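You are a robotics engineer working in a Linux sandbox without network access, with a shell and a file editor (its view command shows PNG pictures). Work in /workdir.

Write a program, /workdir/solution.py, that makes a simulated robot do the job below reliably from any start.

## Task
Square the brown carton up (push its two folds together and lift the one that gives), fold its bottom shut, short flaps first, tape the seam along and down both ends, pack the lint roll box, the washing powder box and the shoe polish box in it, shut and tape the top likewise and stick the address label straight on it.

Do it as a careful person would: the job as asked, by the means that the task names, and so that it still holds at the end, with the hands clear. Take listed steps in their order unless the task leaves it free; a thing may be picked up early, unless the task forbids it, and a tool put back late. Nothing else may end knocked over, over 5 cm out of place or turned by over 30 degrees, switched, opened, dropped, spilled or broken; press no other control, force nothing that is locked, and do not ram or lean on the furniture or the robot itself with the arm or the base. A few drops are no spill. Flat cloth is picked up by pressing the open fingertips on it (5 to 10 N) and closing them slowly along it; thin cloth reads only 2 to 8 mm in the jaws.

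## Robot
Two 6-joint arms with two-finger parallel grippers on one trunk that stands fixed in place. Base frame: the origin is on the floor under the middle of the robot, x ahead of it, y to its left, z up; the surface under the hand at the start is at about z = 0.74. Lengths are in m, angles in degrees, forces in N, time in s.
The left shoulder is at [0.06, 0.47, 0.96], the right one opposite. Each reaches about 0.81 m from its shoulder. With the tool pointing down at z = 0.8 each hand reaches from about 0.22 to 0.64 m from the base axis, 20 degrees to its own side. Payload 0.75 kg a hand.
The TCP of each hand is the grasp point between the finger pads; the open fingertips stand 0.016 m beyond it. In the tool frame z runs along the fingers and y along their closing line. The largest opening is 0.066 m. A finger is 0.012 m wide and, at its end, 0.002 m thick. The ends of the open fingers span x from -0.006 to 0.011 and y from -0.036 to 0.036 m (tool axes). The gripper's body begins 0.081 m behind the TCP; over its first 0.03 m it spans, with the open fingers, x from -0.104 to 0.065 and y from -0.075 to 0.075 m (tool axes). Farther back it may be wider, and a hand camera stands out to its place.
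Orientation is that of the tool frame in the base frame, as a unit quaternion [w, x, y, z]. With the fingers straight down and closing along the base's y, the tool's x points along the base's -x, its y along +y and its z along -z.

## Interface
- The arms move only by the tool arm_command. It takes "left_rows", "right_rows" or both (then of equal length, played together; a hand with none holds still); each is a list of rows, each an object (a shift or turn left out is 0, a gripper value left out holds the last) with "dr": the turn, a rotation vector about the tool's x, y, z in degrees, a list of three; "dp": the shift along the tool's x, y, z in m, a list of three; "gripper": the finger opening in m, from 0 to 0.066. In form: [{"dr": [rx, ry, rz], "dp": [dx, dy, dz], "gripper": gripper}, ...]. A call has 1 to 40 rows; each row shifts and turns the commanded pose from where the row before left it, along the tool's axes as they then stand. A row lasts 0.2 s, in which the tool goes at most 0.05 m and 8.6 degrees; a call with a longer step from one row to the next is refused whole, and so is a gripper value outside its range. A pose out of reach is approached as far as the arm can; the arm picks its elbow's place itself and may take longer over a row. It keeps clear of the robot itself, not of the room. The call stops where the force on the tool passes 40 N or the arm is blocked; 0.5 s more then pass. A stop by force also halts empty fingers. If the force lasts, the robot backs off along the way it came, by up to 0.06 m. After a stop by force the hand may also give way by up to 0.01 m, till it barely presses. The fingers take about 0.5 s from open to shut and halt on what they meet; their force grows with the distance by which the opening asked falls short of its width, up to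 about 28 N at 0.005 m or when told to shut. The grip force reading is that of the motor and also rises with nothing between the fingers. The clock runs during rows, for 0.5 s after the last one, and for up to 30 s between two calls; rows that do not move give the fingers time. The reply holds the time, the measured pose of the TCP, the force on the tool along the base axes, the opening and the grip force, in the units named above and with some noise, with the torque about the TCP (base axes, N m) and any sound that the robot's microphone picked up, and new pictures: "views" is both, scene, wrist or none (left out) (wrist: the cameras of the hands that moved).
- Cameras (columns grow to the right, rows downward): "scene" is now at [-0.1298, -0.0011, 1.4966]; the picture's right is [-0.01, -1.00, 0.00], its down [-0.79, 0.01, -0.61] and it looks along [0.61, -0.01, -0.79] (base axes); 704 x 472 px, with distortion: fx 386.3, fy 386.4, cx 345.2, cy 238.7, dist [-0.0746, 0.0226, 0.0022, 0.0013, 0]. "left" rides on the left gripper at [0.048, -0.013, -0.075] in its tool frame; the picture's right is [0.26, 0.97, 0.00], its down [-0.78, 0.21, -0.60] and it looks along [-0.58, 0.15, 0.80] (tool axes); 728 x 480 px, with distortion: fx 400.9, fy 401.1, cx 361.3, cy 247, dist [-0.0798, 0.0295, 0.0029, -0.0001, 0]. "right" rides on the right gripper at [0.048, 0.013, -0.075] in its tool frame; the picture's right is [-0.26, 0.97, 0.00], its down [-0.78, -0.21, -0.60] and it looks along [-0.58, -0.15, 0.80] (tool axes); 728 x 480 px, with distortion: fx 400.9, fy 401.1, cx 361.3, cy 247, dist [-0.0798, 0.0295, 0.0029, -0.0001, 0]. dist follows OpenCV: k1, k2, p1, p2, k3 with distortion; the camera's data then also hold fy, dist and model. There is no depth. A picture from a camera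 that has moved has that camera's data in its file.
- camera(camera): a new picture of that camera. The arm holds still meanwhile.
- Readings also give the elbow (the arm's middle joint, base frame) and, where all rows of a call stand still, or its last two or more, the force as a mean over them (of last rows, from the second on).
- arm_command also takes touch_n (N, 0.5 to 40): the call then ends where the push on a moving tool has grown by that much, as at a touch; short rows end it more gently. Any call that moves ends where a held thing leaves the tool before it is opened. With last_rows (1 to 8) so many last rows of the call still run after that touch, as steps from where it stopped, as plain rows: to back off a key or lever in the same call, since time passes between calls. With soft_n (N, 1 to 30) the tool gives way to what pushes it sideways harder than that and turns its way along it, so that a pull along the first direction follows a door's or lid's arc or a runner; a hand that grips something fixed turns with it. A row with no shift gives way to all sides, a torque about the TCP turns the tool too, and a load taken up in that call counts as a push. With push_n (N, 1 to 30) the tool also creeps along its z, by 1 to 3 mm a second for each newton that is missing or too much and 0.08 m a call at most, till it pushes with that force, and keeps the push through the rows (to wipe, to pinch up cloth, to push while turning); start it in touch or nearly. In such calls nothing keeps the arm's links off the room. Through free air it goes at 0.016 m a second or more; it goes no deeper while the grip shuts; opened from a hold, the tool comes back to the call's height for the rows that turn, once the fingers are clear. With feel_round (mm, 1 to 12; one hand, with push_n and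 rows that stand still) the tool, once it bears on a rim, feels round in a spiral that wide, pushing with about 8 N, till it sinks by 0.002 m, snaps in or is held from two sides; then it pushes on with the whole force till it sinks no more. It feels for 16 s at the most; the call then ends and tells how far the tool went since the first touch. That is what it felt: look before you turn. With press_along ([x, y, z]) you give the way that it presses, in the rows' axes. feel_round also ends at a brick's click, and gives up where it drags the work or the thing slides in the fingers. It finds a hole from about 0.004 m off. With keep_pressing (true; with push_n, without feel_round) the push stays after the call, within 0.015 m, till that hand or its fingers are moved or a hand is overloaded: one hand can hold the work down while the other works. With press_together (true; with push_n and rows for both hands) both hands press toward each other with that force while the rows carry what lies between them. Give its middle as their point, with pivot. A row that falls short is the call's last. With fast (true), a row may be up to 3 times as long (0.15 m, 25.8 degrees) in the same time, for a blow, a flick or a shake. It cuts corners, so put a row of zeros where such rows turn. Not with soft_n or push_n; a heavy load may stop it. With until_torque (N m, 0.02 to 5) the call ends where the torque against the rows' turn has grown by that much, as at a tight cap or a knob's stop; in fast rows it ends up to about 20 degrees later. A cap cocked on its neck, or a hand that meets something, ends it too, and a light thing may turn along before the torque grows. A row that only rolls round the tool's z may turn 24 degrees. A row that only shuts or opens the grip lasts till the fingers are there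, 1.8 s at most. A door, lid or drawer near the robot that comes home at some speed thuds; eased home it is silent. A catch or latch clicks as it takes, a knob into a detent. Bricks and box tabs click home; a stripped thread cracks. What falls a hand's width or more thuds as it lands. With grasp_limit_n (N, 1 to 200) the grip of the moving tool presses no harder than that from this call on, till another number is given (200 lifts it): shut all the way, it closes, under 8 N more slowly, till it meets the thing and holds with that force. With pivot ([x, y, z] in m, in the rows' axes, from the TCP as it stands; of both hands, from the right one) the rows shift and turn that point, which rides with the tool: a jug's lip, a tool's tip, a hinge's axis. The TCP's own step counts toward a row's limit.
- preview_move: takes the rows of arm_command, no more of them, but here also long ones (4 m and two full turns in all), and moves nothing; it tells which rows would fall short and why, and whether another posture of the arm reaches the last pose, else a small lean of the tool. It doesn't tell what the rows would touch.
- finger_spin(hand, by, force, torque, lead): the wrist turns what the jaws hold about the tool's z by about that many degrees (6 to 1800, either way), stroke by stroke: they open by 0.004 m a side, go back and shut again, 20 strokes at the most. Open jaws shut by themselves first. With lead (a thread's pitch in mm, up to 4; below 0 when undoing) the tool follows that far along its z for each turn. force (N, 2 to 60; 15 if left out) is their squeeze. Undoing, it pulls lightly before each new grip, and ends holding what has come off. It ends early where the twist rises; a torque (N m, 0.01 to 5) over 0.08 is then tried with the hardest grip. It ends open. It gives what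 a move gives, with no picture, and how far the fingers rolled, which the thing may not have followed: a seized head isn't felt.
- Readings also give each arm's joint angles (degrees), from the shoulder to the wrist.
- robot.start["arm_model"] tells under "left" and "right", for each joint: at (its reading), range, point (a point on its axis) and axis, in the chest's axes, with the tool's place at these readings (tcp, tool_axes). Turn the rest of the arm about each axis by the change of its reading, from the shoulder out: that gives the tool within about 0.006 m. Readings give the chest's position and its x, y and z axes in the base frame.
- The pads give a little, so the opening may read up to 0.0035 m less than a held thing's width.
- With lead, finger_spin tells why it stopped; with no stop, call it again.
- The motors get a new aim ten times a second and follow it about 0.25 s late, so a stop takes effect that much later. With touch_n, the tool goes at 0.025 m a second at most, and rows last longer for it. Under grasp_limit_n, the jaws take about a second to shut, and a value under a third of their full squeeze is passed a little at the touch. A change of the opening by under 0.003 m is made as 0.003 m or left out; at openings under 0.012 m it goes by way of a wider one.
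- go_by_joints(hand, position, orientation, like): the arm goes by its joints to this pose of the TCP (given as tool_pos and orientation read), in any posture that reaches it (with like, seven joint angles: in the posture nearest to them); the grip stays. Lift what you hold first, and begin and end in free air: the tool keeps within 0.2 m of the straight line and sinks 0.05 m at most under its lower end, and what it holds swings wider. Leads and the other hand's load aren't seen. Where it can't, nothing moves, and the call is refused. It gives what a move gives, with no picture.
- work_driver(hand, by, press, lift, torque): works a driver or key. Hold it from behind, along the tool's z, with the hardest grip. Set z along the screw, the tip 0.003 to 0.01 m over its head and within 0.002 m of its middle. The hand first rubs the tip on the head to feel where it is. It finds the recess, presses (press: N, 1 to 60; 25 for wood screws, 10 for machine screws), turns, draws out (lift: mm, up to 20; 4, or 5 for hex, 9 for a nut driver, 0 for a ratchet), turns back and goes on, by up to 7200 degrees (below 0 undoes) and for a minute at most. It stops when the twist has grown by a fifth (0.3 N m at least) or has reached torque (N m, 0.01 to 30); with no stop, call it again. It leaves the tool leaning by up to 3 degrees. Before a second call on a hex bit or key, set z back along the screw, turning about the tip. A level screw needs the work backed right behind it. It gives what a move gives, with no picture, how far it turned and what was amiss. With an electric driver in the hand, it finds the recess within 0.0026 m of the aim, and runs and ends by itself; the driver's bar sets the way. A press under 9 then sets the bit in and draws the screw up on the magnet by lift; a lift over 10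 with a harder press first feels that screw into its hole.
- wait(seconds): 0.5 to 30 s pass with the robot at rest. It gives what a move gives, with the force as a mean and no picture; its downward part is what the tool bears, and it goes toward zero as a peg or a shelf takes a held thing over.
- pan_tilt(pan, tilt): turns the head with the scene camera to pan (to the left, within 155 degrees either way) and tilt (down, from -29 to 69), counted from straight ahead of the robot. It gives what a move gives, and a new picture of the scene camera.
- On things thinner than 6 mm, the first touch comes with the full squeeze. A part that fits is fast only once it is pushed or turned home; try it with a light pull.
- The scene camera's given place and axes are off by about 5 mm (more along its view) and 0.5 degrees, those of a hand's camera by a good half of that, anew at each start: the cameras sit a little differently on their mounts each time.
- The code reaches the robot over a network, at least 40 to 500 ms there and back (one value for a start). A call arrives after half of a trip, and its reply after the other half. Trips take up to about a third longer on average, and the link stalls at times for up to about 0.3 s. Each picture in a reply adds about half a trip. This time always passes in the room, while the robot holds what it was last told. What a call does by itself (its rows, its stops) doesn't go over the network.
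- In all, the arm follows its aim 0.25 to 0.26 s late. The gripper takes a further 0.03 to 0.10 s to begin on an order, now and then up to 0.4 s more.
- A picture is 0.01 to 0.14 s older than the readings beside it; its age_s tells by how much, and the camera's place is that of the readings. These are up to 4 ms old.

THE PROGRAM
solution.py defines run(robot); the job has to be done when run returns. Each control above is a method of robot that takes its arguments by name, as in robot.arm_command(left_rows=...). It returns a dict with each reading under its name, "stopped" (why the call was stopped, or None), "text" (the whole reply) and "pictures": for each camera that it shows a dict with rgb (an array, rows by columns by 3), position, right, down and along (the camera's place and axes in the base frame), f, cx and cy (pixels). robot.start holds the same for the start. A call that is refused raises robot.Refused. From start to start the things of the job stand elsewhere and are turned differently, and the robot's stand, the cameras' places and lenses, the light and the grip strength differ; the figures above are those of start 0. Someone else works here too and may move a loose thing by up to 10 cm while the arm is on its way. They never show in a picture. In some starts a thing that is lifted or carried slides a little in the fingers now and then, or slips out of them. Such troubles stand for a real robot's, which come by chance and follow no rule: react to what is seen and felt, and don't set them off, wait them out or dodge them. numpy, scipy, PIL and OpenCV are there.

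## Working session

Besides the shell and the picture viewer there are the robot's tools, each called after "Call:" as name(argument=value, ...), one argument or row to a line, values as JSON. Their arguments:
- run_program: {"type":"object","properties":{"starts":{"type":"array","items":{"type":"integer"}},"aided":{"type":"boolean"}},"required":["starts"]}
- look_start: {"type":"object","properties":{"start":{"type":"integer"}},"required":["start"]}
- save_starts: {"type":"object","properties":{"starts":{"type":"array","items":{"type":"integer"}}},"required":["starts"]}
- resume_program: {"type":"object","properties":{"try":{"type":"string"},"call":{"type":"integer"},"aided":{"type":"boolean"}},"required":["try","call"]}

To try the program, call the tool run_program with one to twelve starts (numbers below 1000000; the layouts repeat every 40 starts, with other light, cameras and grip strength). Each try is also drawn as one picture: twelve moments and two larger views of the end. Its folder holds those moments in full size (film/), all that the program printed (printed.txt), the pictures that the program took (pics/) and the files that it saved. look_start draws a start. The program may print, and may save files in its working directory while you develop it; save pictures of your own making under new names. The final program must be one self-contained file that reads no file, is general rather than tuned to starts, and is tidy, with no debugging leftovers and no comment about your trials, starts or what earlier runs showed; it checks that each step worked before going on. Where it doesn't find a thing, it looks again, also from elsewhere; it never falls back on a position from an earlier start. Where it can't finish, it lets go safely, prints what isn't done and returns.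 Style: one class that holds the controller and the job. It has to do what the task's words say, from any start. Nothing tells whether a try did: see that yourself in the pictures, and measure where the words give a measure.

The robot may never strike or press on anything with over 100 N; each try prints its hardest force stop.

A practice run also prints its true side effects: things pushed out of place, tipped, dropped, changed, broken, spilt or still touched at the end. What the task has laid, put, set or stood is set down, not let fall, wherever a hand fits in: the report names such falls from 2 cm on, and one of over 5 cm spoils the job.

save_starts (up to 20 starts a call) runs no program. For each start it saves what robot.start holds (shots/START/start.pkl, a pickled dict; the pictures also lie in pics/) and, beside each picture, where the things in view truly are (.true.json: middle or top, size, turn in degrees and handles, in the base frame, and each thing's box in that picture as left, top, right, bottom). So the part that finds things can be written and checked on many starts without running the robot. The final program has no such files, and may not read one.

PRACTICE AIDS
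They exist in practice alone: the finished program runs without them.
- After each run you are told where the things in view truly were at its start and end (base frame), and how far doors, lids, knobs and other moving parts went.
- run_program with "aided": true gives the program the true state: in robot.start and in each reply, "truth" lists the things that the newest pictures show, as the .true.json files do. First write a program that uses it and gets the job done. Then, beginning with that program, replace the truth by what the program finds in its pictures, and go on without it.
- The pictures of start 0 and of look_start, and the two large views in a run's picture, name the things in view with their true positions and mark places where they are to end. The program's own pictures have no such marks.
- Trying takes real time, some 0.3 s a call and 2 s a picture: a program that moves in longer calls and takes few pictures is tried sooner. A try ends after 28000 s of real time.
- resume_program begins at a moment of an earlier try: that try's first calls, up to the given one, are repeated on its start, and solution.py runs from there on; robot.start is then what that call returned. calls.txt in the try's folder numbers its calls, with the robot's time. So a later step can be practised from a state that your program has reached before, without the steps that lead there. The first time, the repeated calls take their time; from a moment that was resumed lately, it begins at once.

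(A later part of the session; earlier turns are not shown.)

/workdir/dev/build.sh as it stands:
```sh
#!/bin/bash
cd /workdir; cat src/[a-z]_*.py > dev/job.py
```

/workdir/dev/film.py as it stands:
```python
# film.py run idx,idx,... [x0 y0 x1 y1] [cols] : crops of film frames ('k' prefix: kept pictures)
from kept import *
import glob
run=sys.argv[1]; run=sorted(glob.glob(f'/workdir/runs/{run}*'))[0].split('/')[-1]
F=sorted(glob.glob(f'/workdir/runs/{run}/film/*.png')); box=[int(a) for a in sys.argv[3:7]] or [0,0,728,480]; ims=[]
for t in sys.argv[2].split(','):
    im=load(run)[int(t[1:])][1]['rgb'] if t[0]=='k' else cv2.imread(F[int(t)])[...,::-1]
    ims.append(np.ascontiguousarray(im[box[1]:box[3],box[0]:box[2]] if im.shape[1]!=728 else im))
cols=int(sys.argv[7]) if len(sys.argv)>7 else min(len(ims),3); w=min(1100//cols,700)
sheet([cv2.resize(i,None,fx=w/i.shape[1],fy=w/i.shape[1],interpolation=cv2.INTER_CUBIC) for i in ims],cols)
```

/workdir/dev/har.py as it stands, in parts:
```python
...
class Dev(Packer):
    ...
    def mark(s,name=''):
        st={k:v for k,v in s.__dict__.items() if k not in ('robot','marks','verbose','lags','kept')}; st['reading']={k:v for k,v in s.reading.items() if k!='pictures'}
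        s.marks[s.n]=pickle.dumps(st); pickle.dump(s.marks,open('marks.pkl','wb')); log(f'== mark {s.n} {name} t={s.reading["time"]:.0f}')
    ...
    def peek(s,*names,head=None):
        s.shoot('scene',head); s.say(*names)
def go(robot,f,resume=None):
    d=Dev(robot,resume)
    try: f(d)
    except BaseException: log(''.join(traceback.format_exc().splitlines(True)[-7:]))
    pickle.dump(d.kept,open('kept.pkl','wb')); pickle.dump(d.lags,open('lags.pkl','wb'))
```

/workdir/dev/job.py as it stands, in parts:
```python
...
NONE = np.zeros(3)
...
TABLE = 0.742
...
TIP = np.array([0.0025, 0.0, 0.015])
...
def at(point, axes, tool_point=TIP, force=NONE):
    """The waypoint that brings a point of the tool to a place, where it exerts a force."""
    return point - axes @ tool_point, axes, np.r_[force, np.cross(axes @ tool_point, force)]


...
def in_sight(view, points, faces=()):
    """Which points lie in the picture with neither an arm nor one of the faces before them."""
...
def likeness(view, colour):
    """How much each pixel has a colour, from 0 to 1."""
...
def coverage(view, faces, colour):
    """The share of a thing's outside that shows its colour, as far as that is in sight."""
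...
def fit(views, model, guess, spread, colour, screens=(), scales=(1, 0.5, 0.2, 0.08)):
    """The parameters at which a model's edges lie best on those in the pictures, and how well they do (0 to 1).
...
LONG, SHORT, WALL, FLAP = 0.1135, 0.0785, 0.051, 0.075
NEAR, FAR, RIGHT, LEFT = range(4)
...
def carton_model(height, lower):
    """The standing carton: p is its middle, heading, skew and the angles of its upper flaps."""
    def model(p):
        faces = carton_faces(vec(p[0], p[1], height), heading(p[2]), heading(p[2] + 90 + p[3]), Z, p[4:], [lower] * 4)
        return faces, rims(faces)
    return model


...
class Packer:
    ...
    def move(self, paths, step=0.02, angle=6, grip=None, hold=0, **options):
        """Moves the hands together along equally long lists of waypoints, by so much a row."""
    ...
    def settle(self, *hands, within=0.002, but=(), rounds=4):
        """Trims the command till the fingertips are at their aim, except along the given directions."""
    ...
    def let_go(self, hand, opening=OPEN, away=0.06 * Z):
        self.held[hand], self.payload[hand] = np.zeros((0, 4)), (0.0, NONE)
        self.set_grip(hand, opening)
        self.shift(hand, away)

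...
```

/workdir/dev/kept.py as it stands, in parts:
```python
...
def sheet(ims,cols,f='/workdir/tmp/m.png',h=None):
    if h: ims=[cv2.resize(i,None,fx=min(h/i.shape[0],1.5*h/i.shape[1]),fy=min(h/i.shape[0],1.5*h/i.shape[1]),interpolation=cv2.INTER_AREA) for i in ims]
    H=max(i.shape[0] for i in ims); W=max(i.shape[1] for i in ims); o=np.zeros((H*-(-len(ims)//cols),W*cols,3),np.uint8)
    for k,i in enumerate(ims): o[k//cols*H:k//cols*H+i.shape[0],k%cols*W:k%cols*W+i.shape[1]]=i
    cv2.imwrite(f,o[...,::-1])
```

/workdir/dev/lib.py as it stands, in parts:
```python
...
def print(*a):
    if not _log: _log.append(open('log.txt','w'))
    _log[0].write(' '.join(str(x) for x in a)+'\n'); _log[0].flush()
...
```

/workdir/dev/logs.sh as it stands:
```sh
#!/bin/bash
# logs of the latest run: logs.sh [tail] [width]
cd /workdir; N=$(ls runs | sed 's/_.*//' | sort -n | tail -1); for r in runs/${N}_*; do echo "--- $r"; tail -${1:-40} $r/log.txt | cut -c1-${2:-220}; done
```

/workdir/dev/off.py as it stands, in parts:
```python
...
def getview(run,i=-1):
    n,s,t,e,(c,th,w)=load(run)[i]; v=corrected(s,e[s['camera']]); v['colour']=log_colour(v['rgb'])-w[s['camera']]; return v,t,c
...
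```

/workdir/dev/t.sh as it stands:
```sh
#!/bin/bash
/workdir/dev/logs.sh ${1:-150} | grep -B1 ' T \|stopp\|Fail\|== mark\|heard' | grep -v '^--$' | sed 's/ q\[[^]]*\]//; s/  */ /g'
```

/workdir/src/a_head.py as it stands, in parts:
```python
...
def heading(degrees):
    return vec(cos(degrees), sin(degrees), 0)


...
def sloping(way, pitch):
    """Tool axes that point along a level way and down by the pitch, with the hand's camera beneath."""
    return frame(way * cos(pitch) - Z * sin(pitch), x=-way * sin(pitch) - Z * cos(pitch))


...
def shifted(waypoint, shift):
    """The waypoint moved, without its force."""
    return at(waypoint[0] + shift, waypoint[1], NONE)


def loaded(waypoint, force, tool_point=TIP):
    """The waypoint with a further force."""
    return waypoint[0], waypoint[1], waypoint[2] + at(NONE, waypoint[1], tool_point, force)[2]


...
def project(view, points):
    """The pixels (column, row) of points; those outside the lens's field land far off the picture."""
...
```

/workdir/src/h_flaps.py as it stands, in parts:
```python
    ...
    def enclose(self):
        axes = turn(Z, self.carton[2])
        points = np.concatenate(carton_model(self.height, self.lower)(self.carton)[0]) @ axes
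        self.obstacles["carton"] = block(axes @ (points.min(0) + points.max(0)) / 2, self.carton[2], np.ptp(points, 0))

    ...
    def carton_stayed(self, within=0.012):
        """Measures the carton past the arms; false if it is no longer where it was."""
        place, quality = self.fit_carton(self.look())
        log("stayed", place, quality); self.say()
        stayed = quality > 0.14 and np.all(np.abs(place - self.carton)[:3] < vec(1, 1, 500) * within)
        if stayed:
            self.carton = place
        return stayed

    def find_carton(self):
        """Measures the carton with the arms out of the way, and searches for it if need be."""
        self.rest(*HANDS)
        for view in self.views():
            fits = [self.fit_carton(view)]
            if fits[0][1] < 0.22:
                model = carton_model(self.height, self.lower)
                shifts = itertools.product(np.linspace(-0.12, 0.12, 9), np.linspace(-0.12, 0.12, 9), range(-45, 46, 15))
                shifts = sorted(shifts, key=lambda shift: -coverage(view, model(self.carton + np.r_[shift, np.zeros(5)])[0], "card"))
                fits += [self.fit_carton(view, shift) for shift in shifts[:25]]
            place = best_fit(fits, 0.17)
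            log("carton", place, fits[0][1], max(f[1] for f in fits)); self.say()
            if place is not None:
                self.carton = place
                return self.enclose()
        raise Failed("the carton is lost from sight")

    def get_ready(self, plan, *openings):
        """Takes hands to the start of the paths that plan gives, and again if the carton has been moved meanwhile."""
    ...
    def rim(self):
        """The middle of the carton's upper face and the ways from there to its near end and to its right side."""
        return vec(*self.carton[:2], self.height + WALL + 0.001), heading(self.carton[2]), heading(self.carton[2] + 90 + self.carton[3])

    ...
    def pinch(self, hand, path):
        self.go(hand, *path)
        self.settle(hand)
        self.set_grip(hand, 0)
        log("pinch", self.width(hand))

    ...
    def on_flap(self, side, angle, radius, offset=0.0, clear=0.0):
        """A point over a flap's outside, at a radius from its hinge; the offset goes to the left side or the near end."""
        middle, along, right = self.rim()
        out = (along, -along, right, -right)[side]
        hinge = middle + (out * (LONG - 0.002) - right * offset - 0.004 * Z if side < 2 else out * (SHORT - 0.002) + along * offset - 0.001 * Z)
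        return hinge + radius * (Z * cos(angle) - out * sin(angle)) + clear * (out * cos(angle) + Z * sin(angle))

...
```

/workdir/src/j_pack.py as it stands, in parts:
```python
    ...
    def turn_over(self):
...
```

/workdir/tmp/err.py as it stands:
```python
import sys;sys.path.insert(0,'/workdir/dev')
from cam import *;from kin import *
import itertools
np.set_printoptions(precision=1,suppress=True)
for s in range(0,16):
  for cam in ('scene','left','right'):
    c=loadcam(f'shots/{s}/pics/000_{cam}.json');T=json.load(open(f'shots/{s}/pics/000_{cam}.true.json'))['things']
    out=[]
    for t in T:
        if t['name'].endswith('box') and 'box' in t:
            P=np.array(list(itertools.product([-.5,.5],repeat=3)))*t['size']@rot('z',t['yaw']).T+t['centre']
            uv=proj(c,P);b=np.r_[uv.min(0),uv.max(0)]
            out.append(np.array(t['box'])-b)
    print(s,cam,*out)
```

View /workdir/tmp/m.png

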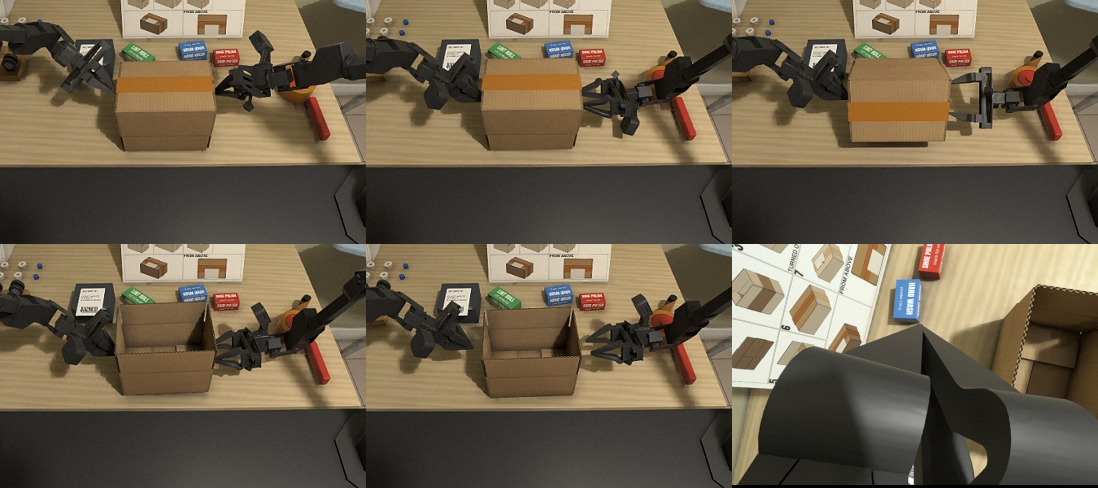

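```bash
cd /workdir && cat dev/kept.py | sed -n 1,33p; cat > tmp/a.py <<'E'
import sys; sys.path.insert(0,'/workdir/dev')
from off import *
ims=[]
for i,h,low,g in ((10,TABLE+.052,90,(.335,0,90,0,0,0,0,0)),(4,TABLE+.126,0,(.335,0,90,0,90,90,90,90))):
    v,t,c=getview('118_start0',i); m=carton_model(h,low)
    p,q=fit([v],m,g,(0.02, 0.02, 10, 12, 15, 15, 15, 15),'card'); print(p,q,coverage(v,m(p)[0],'card'))
    im=cv2.resize(v['rgb'],None,fx=3,fy=3,interpolation=cv2.INTER_CUBIC)
    for e in m(p)[1]:
        P=np.linspace(e[0],e[1],15); P=P[in_sight(v,P,m(p)[0])]
        for u in project(v,P): cv2.circle(im,tuple(np.round(u*3+1).astype(int)),1,(0,255,255),-1)
    L=cv2.resize((likeness(v,'card')*255).astype(np.uint8),None,fx=3,fy=3)
    ims+=[im[500:950,780:1300],np.dstack([L]*3)[500:950,780:1300]]
sheet(ims,2)
E
python tmp/a.py
```

```text
import sys,pickle; sys.path.insert(0,'/workdir/dev')
from job import *
import job
np.set_printoptions(precision=3,suppress=True,linewidth=200)
def load(run):
    K=pickle.load(open(f'/workdir/runs/{run}/kept.pkl','rb'))
    return [(n,{**v,'rgb':cv2.imdecode(v['rgb'],1)},t,e,pickle.loads(s)) for n,v,t,e,s in K]
def topview(v,z,c=(.45,0),ext=(.3,.55),res=.001):
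    P=np.stack(np.meshgrid(c[0]-np.arange(-ext[0],ext[0],res),c[1]-np.arange(-ext[1],ext[1],res),[z],indexing='ij'),-1)[:,:,0]
    u=project(v,P).astype(np.float32); return cv2.remap(v['rgb'],u[...,0],u[...,1],cv2.INTER_CUBIC)
import json
from err import pnp
def startview(n,true=True):
    s=pickle.load(open(f'/workdir/shots/{n}/start.pkl','rb')); p=s['pictures']['scene']; T=json.load(open(f'/workdir/shots/{n}/pics/000_scene.true.json'))['things']
    v={**p,'camera':'scene','place':np.array(p['position']),'axes':frame(np.array(p['along']),x=np.array(p['right']))}
    if true:
        r=pnp({k:x for k,x in p.items() if k!='rgb'},[t for t in T if t['name'].endswith(('box','label','block'))],704,472)
        if r: v['axes']=from_vector(r[0][:3])@v['axes']; v['place']=v['place']+r[0][3:]/1000
    class R: start=s
    k=Packer(R); v['arms']=[k.spheres(h,k.joints(h)) for h in HANDS]
    return v,{t['name']:t for t in T}
def draw(v,edges,col=(0,255,255),crop=True,zoom=2,faces=(),pad=25):
    u=project(v,edges); H,W=v['rgb'].shape[:2]
    x0,y0=np.maximum(u.min((0,1))-pad,0).astype(int); x1,y1=np.minimum(u.max((0,1))+pad,(W,H)).astype(int)
    im=cv2.resize(v['rgb'][y0:y1,x0:x1],None,fx=zoom,fy=zoom,interpolation=cv2.INTER_CUBIC)
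    P=np.concatenate([np.linspace(a,b,int(np.linalg.norm(a-b)/.005)+1) for a,b in edges]); P=P[in_sight(v,P,faces)]
    for p in (project(v,P)-(x0,y0)+.5)*zoom-.5: cv2.circle(im,tuple(np.round(p).astype(int).tolist()),1 if zoom>2.5 else 0,col,-1)
    return im
def sheet(ims,cols,f='/workdir/tmp/m.png',h=None):
    if h: ims=[cv2.resize(i,None,fx=min(h/i.shape[0],1.5*h/i.shape[1]),fy=min(h/i.shape[0],1.5*h/i.shape[1]),interpolation=cv2.INTER_AREA) for i in ims]
    H=max(i.shape[0] for i in ims); W=max(i.shape[1] for i in ims); o=np.zeros((H*-(-len(ims)//cols),W*cols,3),np.uint8)
    for k,i in enumerate(ims): o[k//cols*H:k//cols*H+i.shape[0],k%cols*W:k%cols*W+i.shape[1]]=i
    cv2.imwrite(f,o[...,::-1])
[ 0.3397  0.0005 92.0494 -0.1475  2.6847  0.9896  3.2384  0.2131] 0.21668914496281083 0.6812136769294739
[  0.3382  -0.0046  89.7314  -3.1728  85.7643  94.3748 107.2897  73.296 ] 0.27779987404581136 0.8011616071065267
```

View /workdir/tmp/m.png

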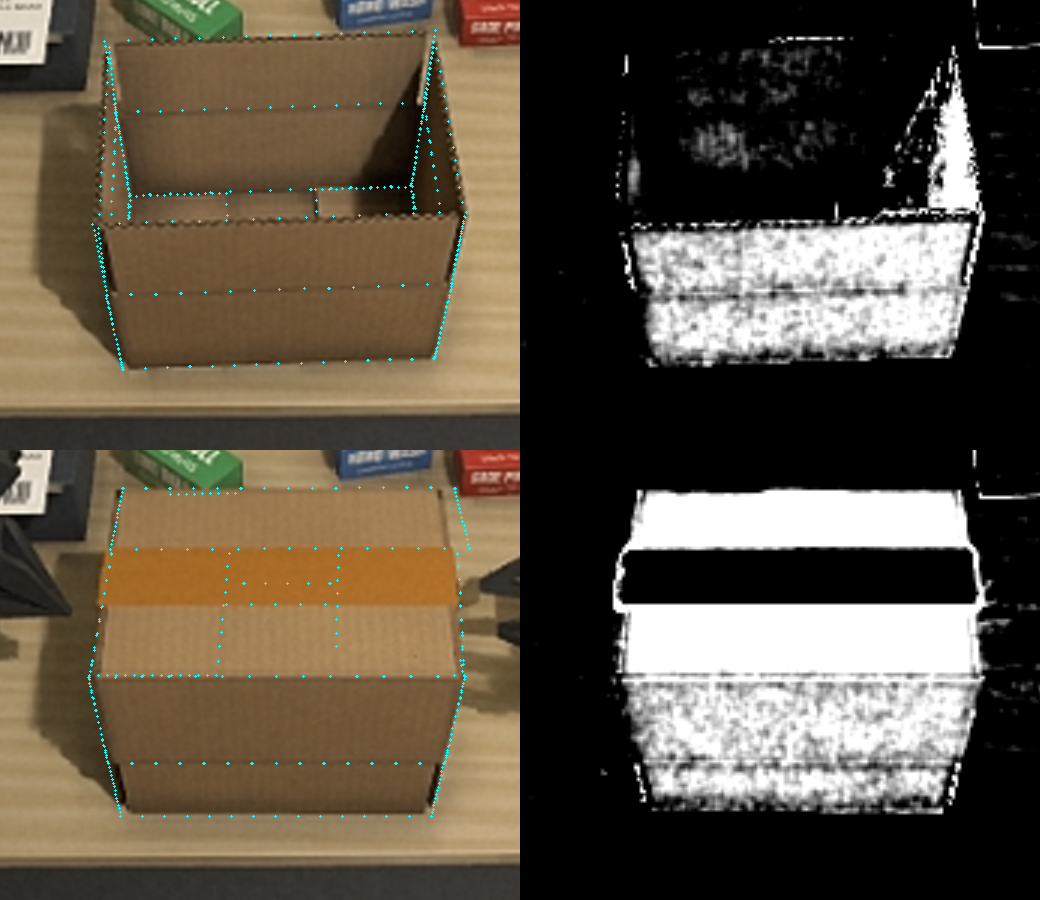

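```bash
cd /workdir && sed -i 's/stayed = quality > 0.14/stayed = quality > 0.1/; s/if fits\[0\]\[1\] < 0.22:/if fits[0][1] < 0.13:/; s/best_fit(fits, 0.17)/best_fit(fits, 0.12)/' src/h_flaps.py && cat >> src/j_pack.py <<'E'

    def bend_left_flap(self, angle):
        """Bends the far long flap out of the hand's way or back up, while the left hand holds the carton."""
        def plan():
            start, axes = self.carton[4 + LEFT], sloping(heading(self.carton[2] - 5), 60)
            hold = at(self.on_flap(RIGHT, 0, 0.03, 0.02), sloping(heading(self.carton[2] + 180), 78), NONE)
            path = []
            for share, via in zip(np.linspace(0.3, 1, 6), np.linspace(start, angle, 6)):
                force = share * self.on_flap(LEFT, via, 0, clear=1) - share * self.on_flap(LEFT, via, 0)
                path.append(at(self.on_flap(LEFT, via, 0.058, 0.01, -0.003), axes, TIP, 8 * force) if angle < start else
                            at(self.on_flap(LEFT, via, FLAP, 0.01, 0.006), axes, NONE, -4.5 * force))
            first = shifted(path[0], 0.015 * np.sign(start - angle) * self.rim()[2])
            last = shifted(path[-2], 0.015 * np.sign(start - angle) * self.rim()[2] + 0.07 * Z)
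            return {"left": [shifted(hold, 0.09 * Z), hold, *(loaded(hold, -waypoint[2][:3] * (1, 1, 0) - 4 * Z) for waypoint in path), hold],
                    "right": [shifted(first, 0.05 * Z), first, *path, last]}

        paths = self.get_ready(plan, 0.045, 0)
        self.pinch("left", paths["left"][:2])
        self.go("right", *paths["right"][:2])
        self.settle("right")
        self.move({hand: path[2:-1] for hand, path in paths.items()}, step=0.006, hold=1); self.peek()
        self.move({hand: path[-1:] for hand, path in paths.items()}, step=0.008); self.peek()
        self.let_go("left", 0.045, 0.09 * Z)
        self.carton[4 + LEFT] = 0.6 * angle - 8 * np.sign(angle + 1)
        self.enclose()
        self.find_carton()
E
dev/build.sh; cat > solution.py <<'E'
import sys; sys.path.insert(0,'/workdir/dev')
from har import *
def f(d):
    d.lift_across=lambda g:None; d.mark=lambda n:None; d.turn_over(); del d.lift_across, d.mark; d.mark('over'); d.verbose=1; d.bend_left_flap(-80); d.mark('splayed'); d.bend_left_flap(0); d.mark('back')
def run(robot): go(robot,f,('118_start0',347))
E
```

```text
(no output)
```

Call:
resume_program(
  try="118_start0",
  call=347,
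  aided=true,
)

```text
start 0: the program ran to its end; ended at 733 s after 71 calls; force stops 0; side effects: none; picture: runs/119_start0/film.png
truly, at the start (base frame, m): brown carton middle [0.405, 0.005, 0.742], turned -90.0 degrees; lint roll box middle [0.595, 0.079, 0.763], turned 138.0 degrees; brown carton inside top [0.36, 0.005, 0.818], turned -90.0 degrees; washing powder box middle [0.629, -0.098, 0.76], turned 10.0 degrees; shoe polish box middle [0.6, -0.205, 0.758], turned -177.0 degrees; address label middle [0.55, 0.22, 0.815], turned -90.0 degrees; brown carton back bottom flap middle [0.316, -0.145, 0.751], turned to 0.0 degrees (shut 90.0, open 0.0); brown carton back wall middle [0.405, -0.145, 0.751], turned to 178.0 degrees (shut 90.0, open 0.0); brown carton left bottom flap middle [0.32, 0.04, 0.748], turned to 0.0 degrees (shut 90.0, open 0.0); brown carton front bottom flap middle [0.316, 0.005, 0.742], turned to 0.0 degrees (shut 90.0, open 0.0); brown carton back top flap middle [0.494, -0.145, 0.751], turned to 0.0 degrees (shut 90.0, open 0.0); brown carton left wall middle [0.405, 0.04, 0.748], turned to 2.0 degrees (shut 90.0, open 0.0); brown carton left top flap middle [0.49, 0.04, 0.748], turned to 0.0 degrees (shut 90.0, open 0.0); brown carton front top flap middle [0.494, 0.005, 0.742], turned to 0.0 degrees (shut 90.0, open 0.0); label feeder middle [0.576, 0.22, 0.777], turned -90.0 degrees; red tape gun middle [0.444, -0.403, 0.769], turned 5.0 degrees
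truly, at the end (base frame, m): brown carton middle [0.421, 0.0, 0.792], turned -89.0 degrees; lint roll box middle [0.595, 0.079, 0.763], turned 138.0 degrees; washing powder box middle [0.629, -0.098, 0.76], turned 10.0 degrees; shoe polish box middle [0.6, -0.205, 0.758], turned -177.0 degrees; address label middle [0.55, 0.22, 0.815], turned -90.0 degrees; red tape gun middle [0.439, -0.412, 0.769], turned 2.0 degrees; twin castor middle [0.555, 0.482, 0.784], turned -90.0 degrees; twin castor middle [0.555, 0.558, 0.784], turned -90.0 degrees; twin castor middle [0.635, 0.482, 0.784], turned -90.0 degrees; twin castor middle [0.635, 0.558, 0.784], turned -90.0 degrees; castor block middle [0.595, 0.53, 0.753], turned -90.0 degrees
truly, parts that move: brown carton back bottom flap turns from 90 (shut) to 0 (open) degrees: 0 at the start, 0 to 90.3 on the way, 90.3 at the end; brown carton back wall turns from 90 (shut) to 0 (open) degrees: 178 at the start, 90.4 to 178 on the way, 90.4 at the end; brown carton left bottom flap turns from 90 (shut) to 0 (open) degrees: 0 at the start, 0 to 90 on the way, 89.9 at the end; brown carton front bottom flap turns from 90 (shut) to 0 (open) degrees: 0 at the start, 0 to 90.3 on the way, 90.2 at the end; brown carton back top flap turns from 90 (shut) to 0 (open) degrees: 0 at the start, 0 to 1.5 on the way, 0.5 at the end; brown carton left wall turns from 90 (shut) to 0 (open) degrees: 2 at the start, 2 to 89.6 on the way, 89.6 at the end; brown carton left top flap turns from 90 (shut) to 0 (open) degrees: 0 at the start, 0 to 0 on the way, 0 at the end; brown carton front top flap turns from 90 (shut) to 0 (open) degrees: 0 at the start, -91.2 to 2 on the way, -22.8 at the end
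```

```bash
cd /workdir && dev/t.sh | sed 's/ [Kflr]B=[0-9]*//g; s/ lw=90//' | cut -c1-170 | tail -n +10 | head -40; python dev/film.py 119 k7,k9,k11 150 100 600 400 3
```

```text
stayed [ 0.34 0. 91.718 0.223 0.75 1.824 2.326 1.66 ] 0.14395259796736162
#380 T carton:[0.417, 0.002, 0.792] y-88 t90
#386 l [0.262 0.017 0.858] e[1 0 1] F[-1 4 8] w0.003 r [0.468 0.016 0.849] e[ 4 -1 9] F[-7 -4 4] w0.000 q[ 43 49 55 24 56 -54]
#387 T carton:[0.419, 0.002, 0.792] y-89 t90 fT=-91
#388 l [0.262 0.017 0.858] e[1 0 1] F[-2 3 5] w0.003 r [0.452 0.014 0.937] e[0 0 6] F[ 1 2 -3] w0.000 q[ 45 41 52 21 65 -47]
#389 T carton:[0.419, 0.002, 0.792] y-89 t90 fT=-46
carton [ 0.341 0.001 91.618 -0.089 3.15 1.029 2.296 -27.13 ] 0.15413453691209283 0.15413453691209283
#396 T carton:[0.419, 0.002, 0.792] y-89 t90 fT=-46
== mark 396 splayed t=689
stayed [ 0.343 -0. 91.518 -0.149 0.255 3.024 0.721 -27.055] 0.12640370747431254
#401 T carton:[0.419, 0.002, 0.792] y-89 t90 fT=-46
#407 l [0.264 0.017 0.858] e[2 0 2] F[-7 5 10] w0.003 r [0.43 0.016 0.92 ] e[ -5 2 -14] F[8 2 9] w0.000 q[ 46 37 65 23 55 -49]
#408 T carton:[0.42, 0.0, 0.792] y-89 t90 fT=-9
#409 l [0.264 0.017 0.858] e[2 0 2] F[0 0 6] w0.003 r [0.447 0.016 0.975] e[0 1 0] F[-6 -7 -2] w0.000 q[ 45 40 48 21 70 -45]
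#410 T carton:[0.421, 0.0, 0.792] y-89 t90 fT=-23
carton [ 0.343 -0. 90.923 0.068 2.843 0.743 2.457 -18.677] 0.1661127248111222 0.1661127248111222
#418 T carton:[0.421, 0.0, 0.792] y-89 t90 fT=-23
== mark 418 back t=733
```

View /workdir/tmp/m.png

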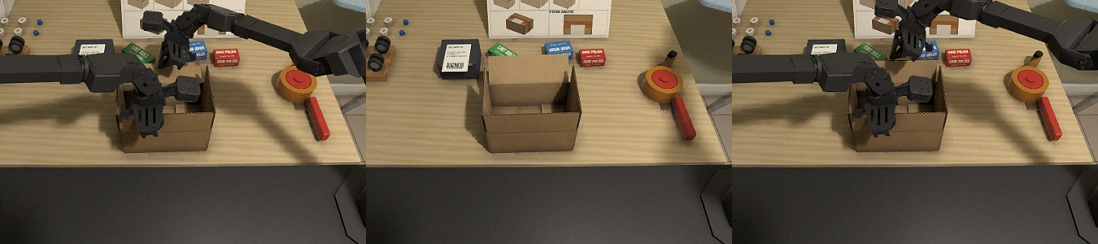

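```bash
cd /workdir && wc src/*.py dev/har.py && cat dev/build.sh && cat dev/har.py && cat solution.py
```

```text
  352  2140 15933 src/a_head.py
  178  1299  9705 src/b_see.py
  106   842  5662 src/c_things.py
  295  1748 15888 src/d_ctrl.py
   82   455  4080 src/e_look.py
  138   899  7707 src/f_boxes.py
  156  1045  9160 src/g_square.py
  188  1168 10182 src/h_flaps.py
  151   910  7683 src/i_tape.py
   92   617  5339 src/j_pack.py
   67   306  4776 dev/har.py
 1805 11429 96115 total
#!/bin/bash
cd /workdir; cat src/[a-z]_*.py > dev/job.py
import sys,pickle,re,glob,traceback,os,time
sys.path.insert(0,'/workdir/dev')
import job
from job import *
np.set_printoptions(precision=3,suppress=True,linewidth=220)
_f=[]
def log(*a):
    if not _f: _f.append(open('log.txt','w'))
    _f[0].write(' '.join(str(x) for x in a)+'\n'); _f[0].flush()
job.log=log; job.print=log
class Dev(Packer):
    verbose=0; n=0
    def __init__(s,robot,resume=None):
        s.truth={}; s.lags=[]; s.marks={}; s.kept=[]
        super().__init__(robot)
        if resume:
            s.marks=pickle.load(open(f'/workdir/runs/{resume[0]}/marks.pkl','rb')); st=pickle.loads(s.marks[resume[1]]); s.__dict__.update(st); s.marks={k:v for k,v in s.marks.items() if k<=resume[1]}
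            if 'left_tool_pos' in robot.start: assert np.abs(np.subtract(robot.start['right_tool_pos'],s.reading['right_tool_pos'])).max()<.003,'resume mismatch'
    def mark(s,name=''):
        st={k:v for k,v in s.__dict__.items() if k not in ('robot','marks','verbose','lags','kept')}; st['reading']={k:v for k,v in s.reading.items() if k!='pictures'}
        s.marks[s.n]=pickle.dumps(st); pickle.dump(s.marks,open('marks.pkl','wb')); log(f'== mark {s.n} {name} t={s.reading["time"]:.0f}')
    def call(s,control,**a):
        try: r=super().call(control,**a)
        except s.robot.Refused as e: log('REFUSED',control,e); raise
        s.n+=1
        if r.get('pictures'):
            for t in r.get('truth') or []:
                s.truth[t['name'].replace('brown carton ','')]=t
                if t['name'].endswith('wall') and 'now' in t and 'left wall' in s.truth: s.truth['left wall']={**s.truth['left wall'],'now':180-t['now'] if 'back' in t['name'] else t['now']}
        x=[l for l in r['text'].split('\n') if l and not re.match(r'(time|left_|right_|chest|head pan|(left|right) joints allow|stops so|picture)',l)]
        x=[l[:150] for l in x if control in ('arm_command','wait') or r['stopped']]
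        if control=='arm_command':
            for h in HANDS:
                if h+'_rows' in a: s.lags.append((h,s.aim_joints[h],s.aim_joints[h]-s.joints(h),s.drag[h],s.trim[h],s.aim[h][2]))
        if x or (s.verbose and control=='arm_command'): log(f'#{s.n}',*[s.brief(h) for h in HANDS if h+'_rows' in a],*x)
        return r
    def brief(s,h):
        return f"{h[0]} {s.point(h)} e{((s.aim[h][0]-s.pose(h)[0])*1000).round().astype(int)} F{np.round(s.reading[h+'_force']).astype(int)} w{s.width(h):.3f} q{s.joints(h).round().astype(int)}"
    def shoot(s,camera,head=None):
        v=super().shoot(camera,head); s.kept.append((s.n,{**v,'rgb':cv2.imencode('.png',v['rgb'])[1]},dict(s.truth),dict(s.error),pickle.dumps((s.carton,s.things,s.wood)))); return v
    def say(s,*names):
        o=[]
        for n,t in s.truth.items():
            if 'now' in t and (n=='left wall' or 'flap' in n and abs(t['now'])>1.5): o.append(''.join(w[0] if i!=1 or w=='wall' else w[0].upper() for i,w in enumerate(n.replace('back','Kback').split()[:2]))+f"={t['now']:.0f}")
            elif n in ('brown carton',)+names: o.append(f"{n.split()[-1]}:{t.get('centre',t.get('top'))} y{t['yaw']:.0f} t{t.get('tilt')}")
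        log(f'#{s.n} T',' '.join(sorted(o)))
    def check(s):
        o=[]
        for n,p in s.things.items():
            t=s.truth.get({'gun':'red tape gun','label':'address label','flat':'inside'}.get(n,n))
            if not t or not s.blocks_of(n): continue
            c=vec(*t['top'][:2],0)+turn(Z,t['yaw'])@vec(.075,.045,0) if n=='flat' else t['centre']
            o.append(f"{n[:4]} {(p[0]-c[0])*1000:.0f},{(p[1]-c[1])*1000:.0f},{wrap(p[2]-t['yaw']-90*(n not in('flat','gun')),180):.0f}")
        log('err',*o)
    def gun_truth(s):
        g=s.truth['red tape gun']; p,R,_=s.pose('right'); v=R.T@(np.array(g['centre'])-g['handles'][0]); o=R.T@(np.array(g['centre'])-p)
        sw=np.degrees(np.arctan2(v[0],v[2])); ln=np.degrees(np.arcsin(v[1]/np.linalg.norm(v)))+10.25
        A=gun_in_hand((sw,ln,0,0,0))[1]; rol=p+R@(o+A@ROLLER); c=s.truth['brown carton']; a=heading(c['yaw']+180); a=a*np.sign(a@heading(s.carton[2])); r=np.cross(Z,a)
        m=np.array(c['centre']); m=m-r*.076*np.sign((m-s.rim()[0])@r); m[2]=s.rim()[0][2]
        log(f'#{s.n} T gun sw {sw:.1f} play {ln:.1f} grip',(-A.T@o-GRIP).round(3),'roller s,t,z',vec((rol-m)@a,(rol-m)@r,(rol-m)[2]),f'lean {np.degrees(np.arcsin((R@A)[:,0]@a)):.0f}','C',m[:2],c['yaw'],c.get('tilt'),f"w{s.width('right')}",'e',((s.aim['right'][0]-p)*1000).round().astype(int))
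    def peek(s,*names,head=None):
        s.shoot('scene',head); s.say(*names)
def go(robot,f,resume=None):
    d=Dev(robot,resume)
    try: f(d)
    except BaseException: log(''.join(traceback.format_exc().splitlines(True)[-7:]))
    pickle.dump(d.kept,open('kept.pkl','wb')); pickle.dump(d.lags,open('lags.pkl','wb'))
import sys; sys.path.insert(0,'/workdir/dev')
from har import *
def f(d):
    d.lift_across=lambda g:None; d.mark=lambda n:None; d.turn_over(); del d.lift_across, d.mark; d.mark('over'); d.verbose=1; d.bend_left_flap(-80); d.mark('splayed'); d.bend_left_flap(0); d.mark('back')
def run(robot): go(robot,f,('118_start0',347))
```

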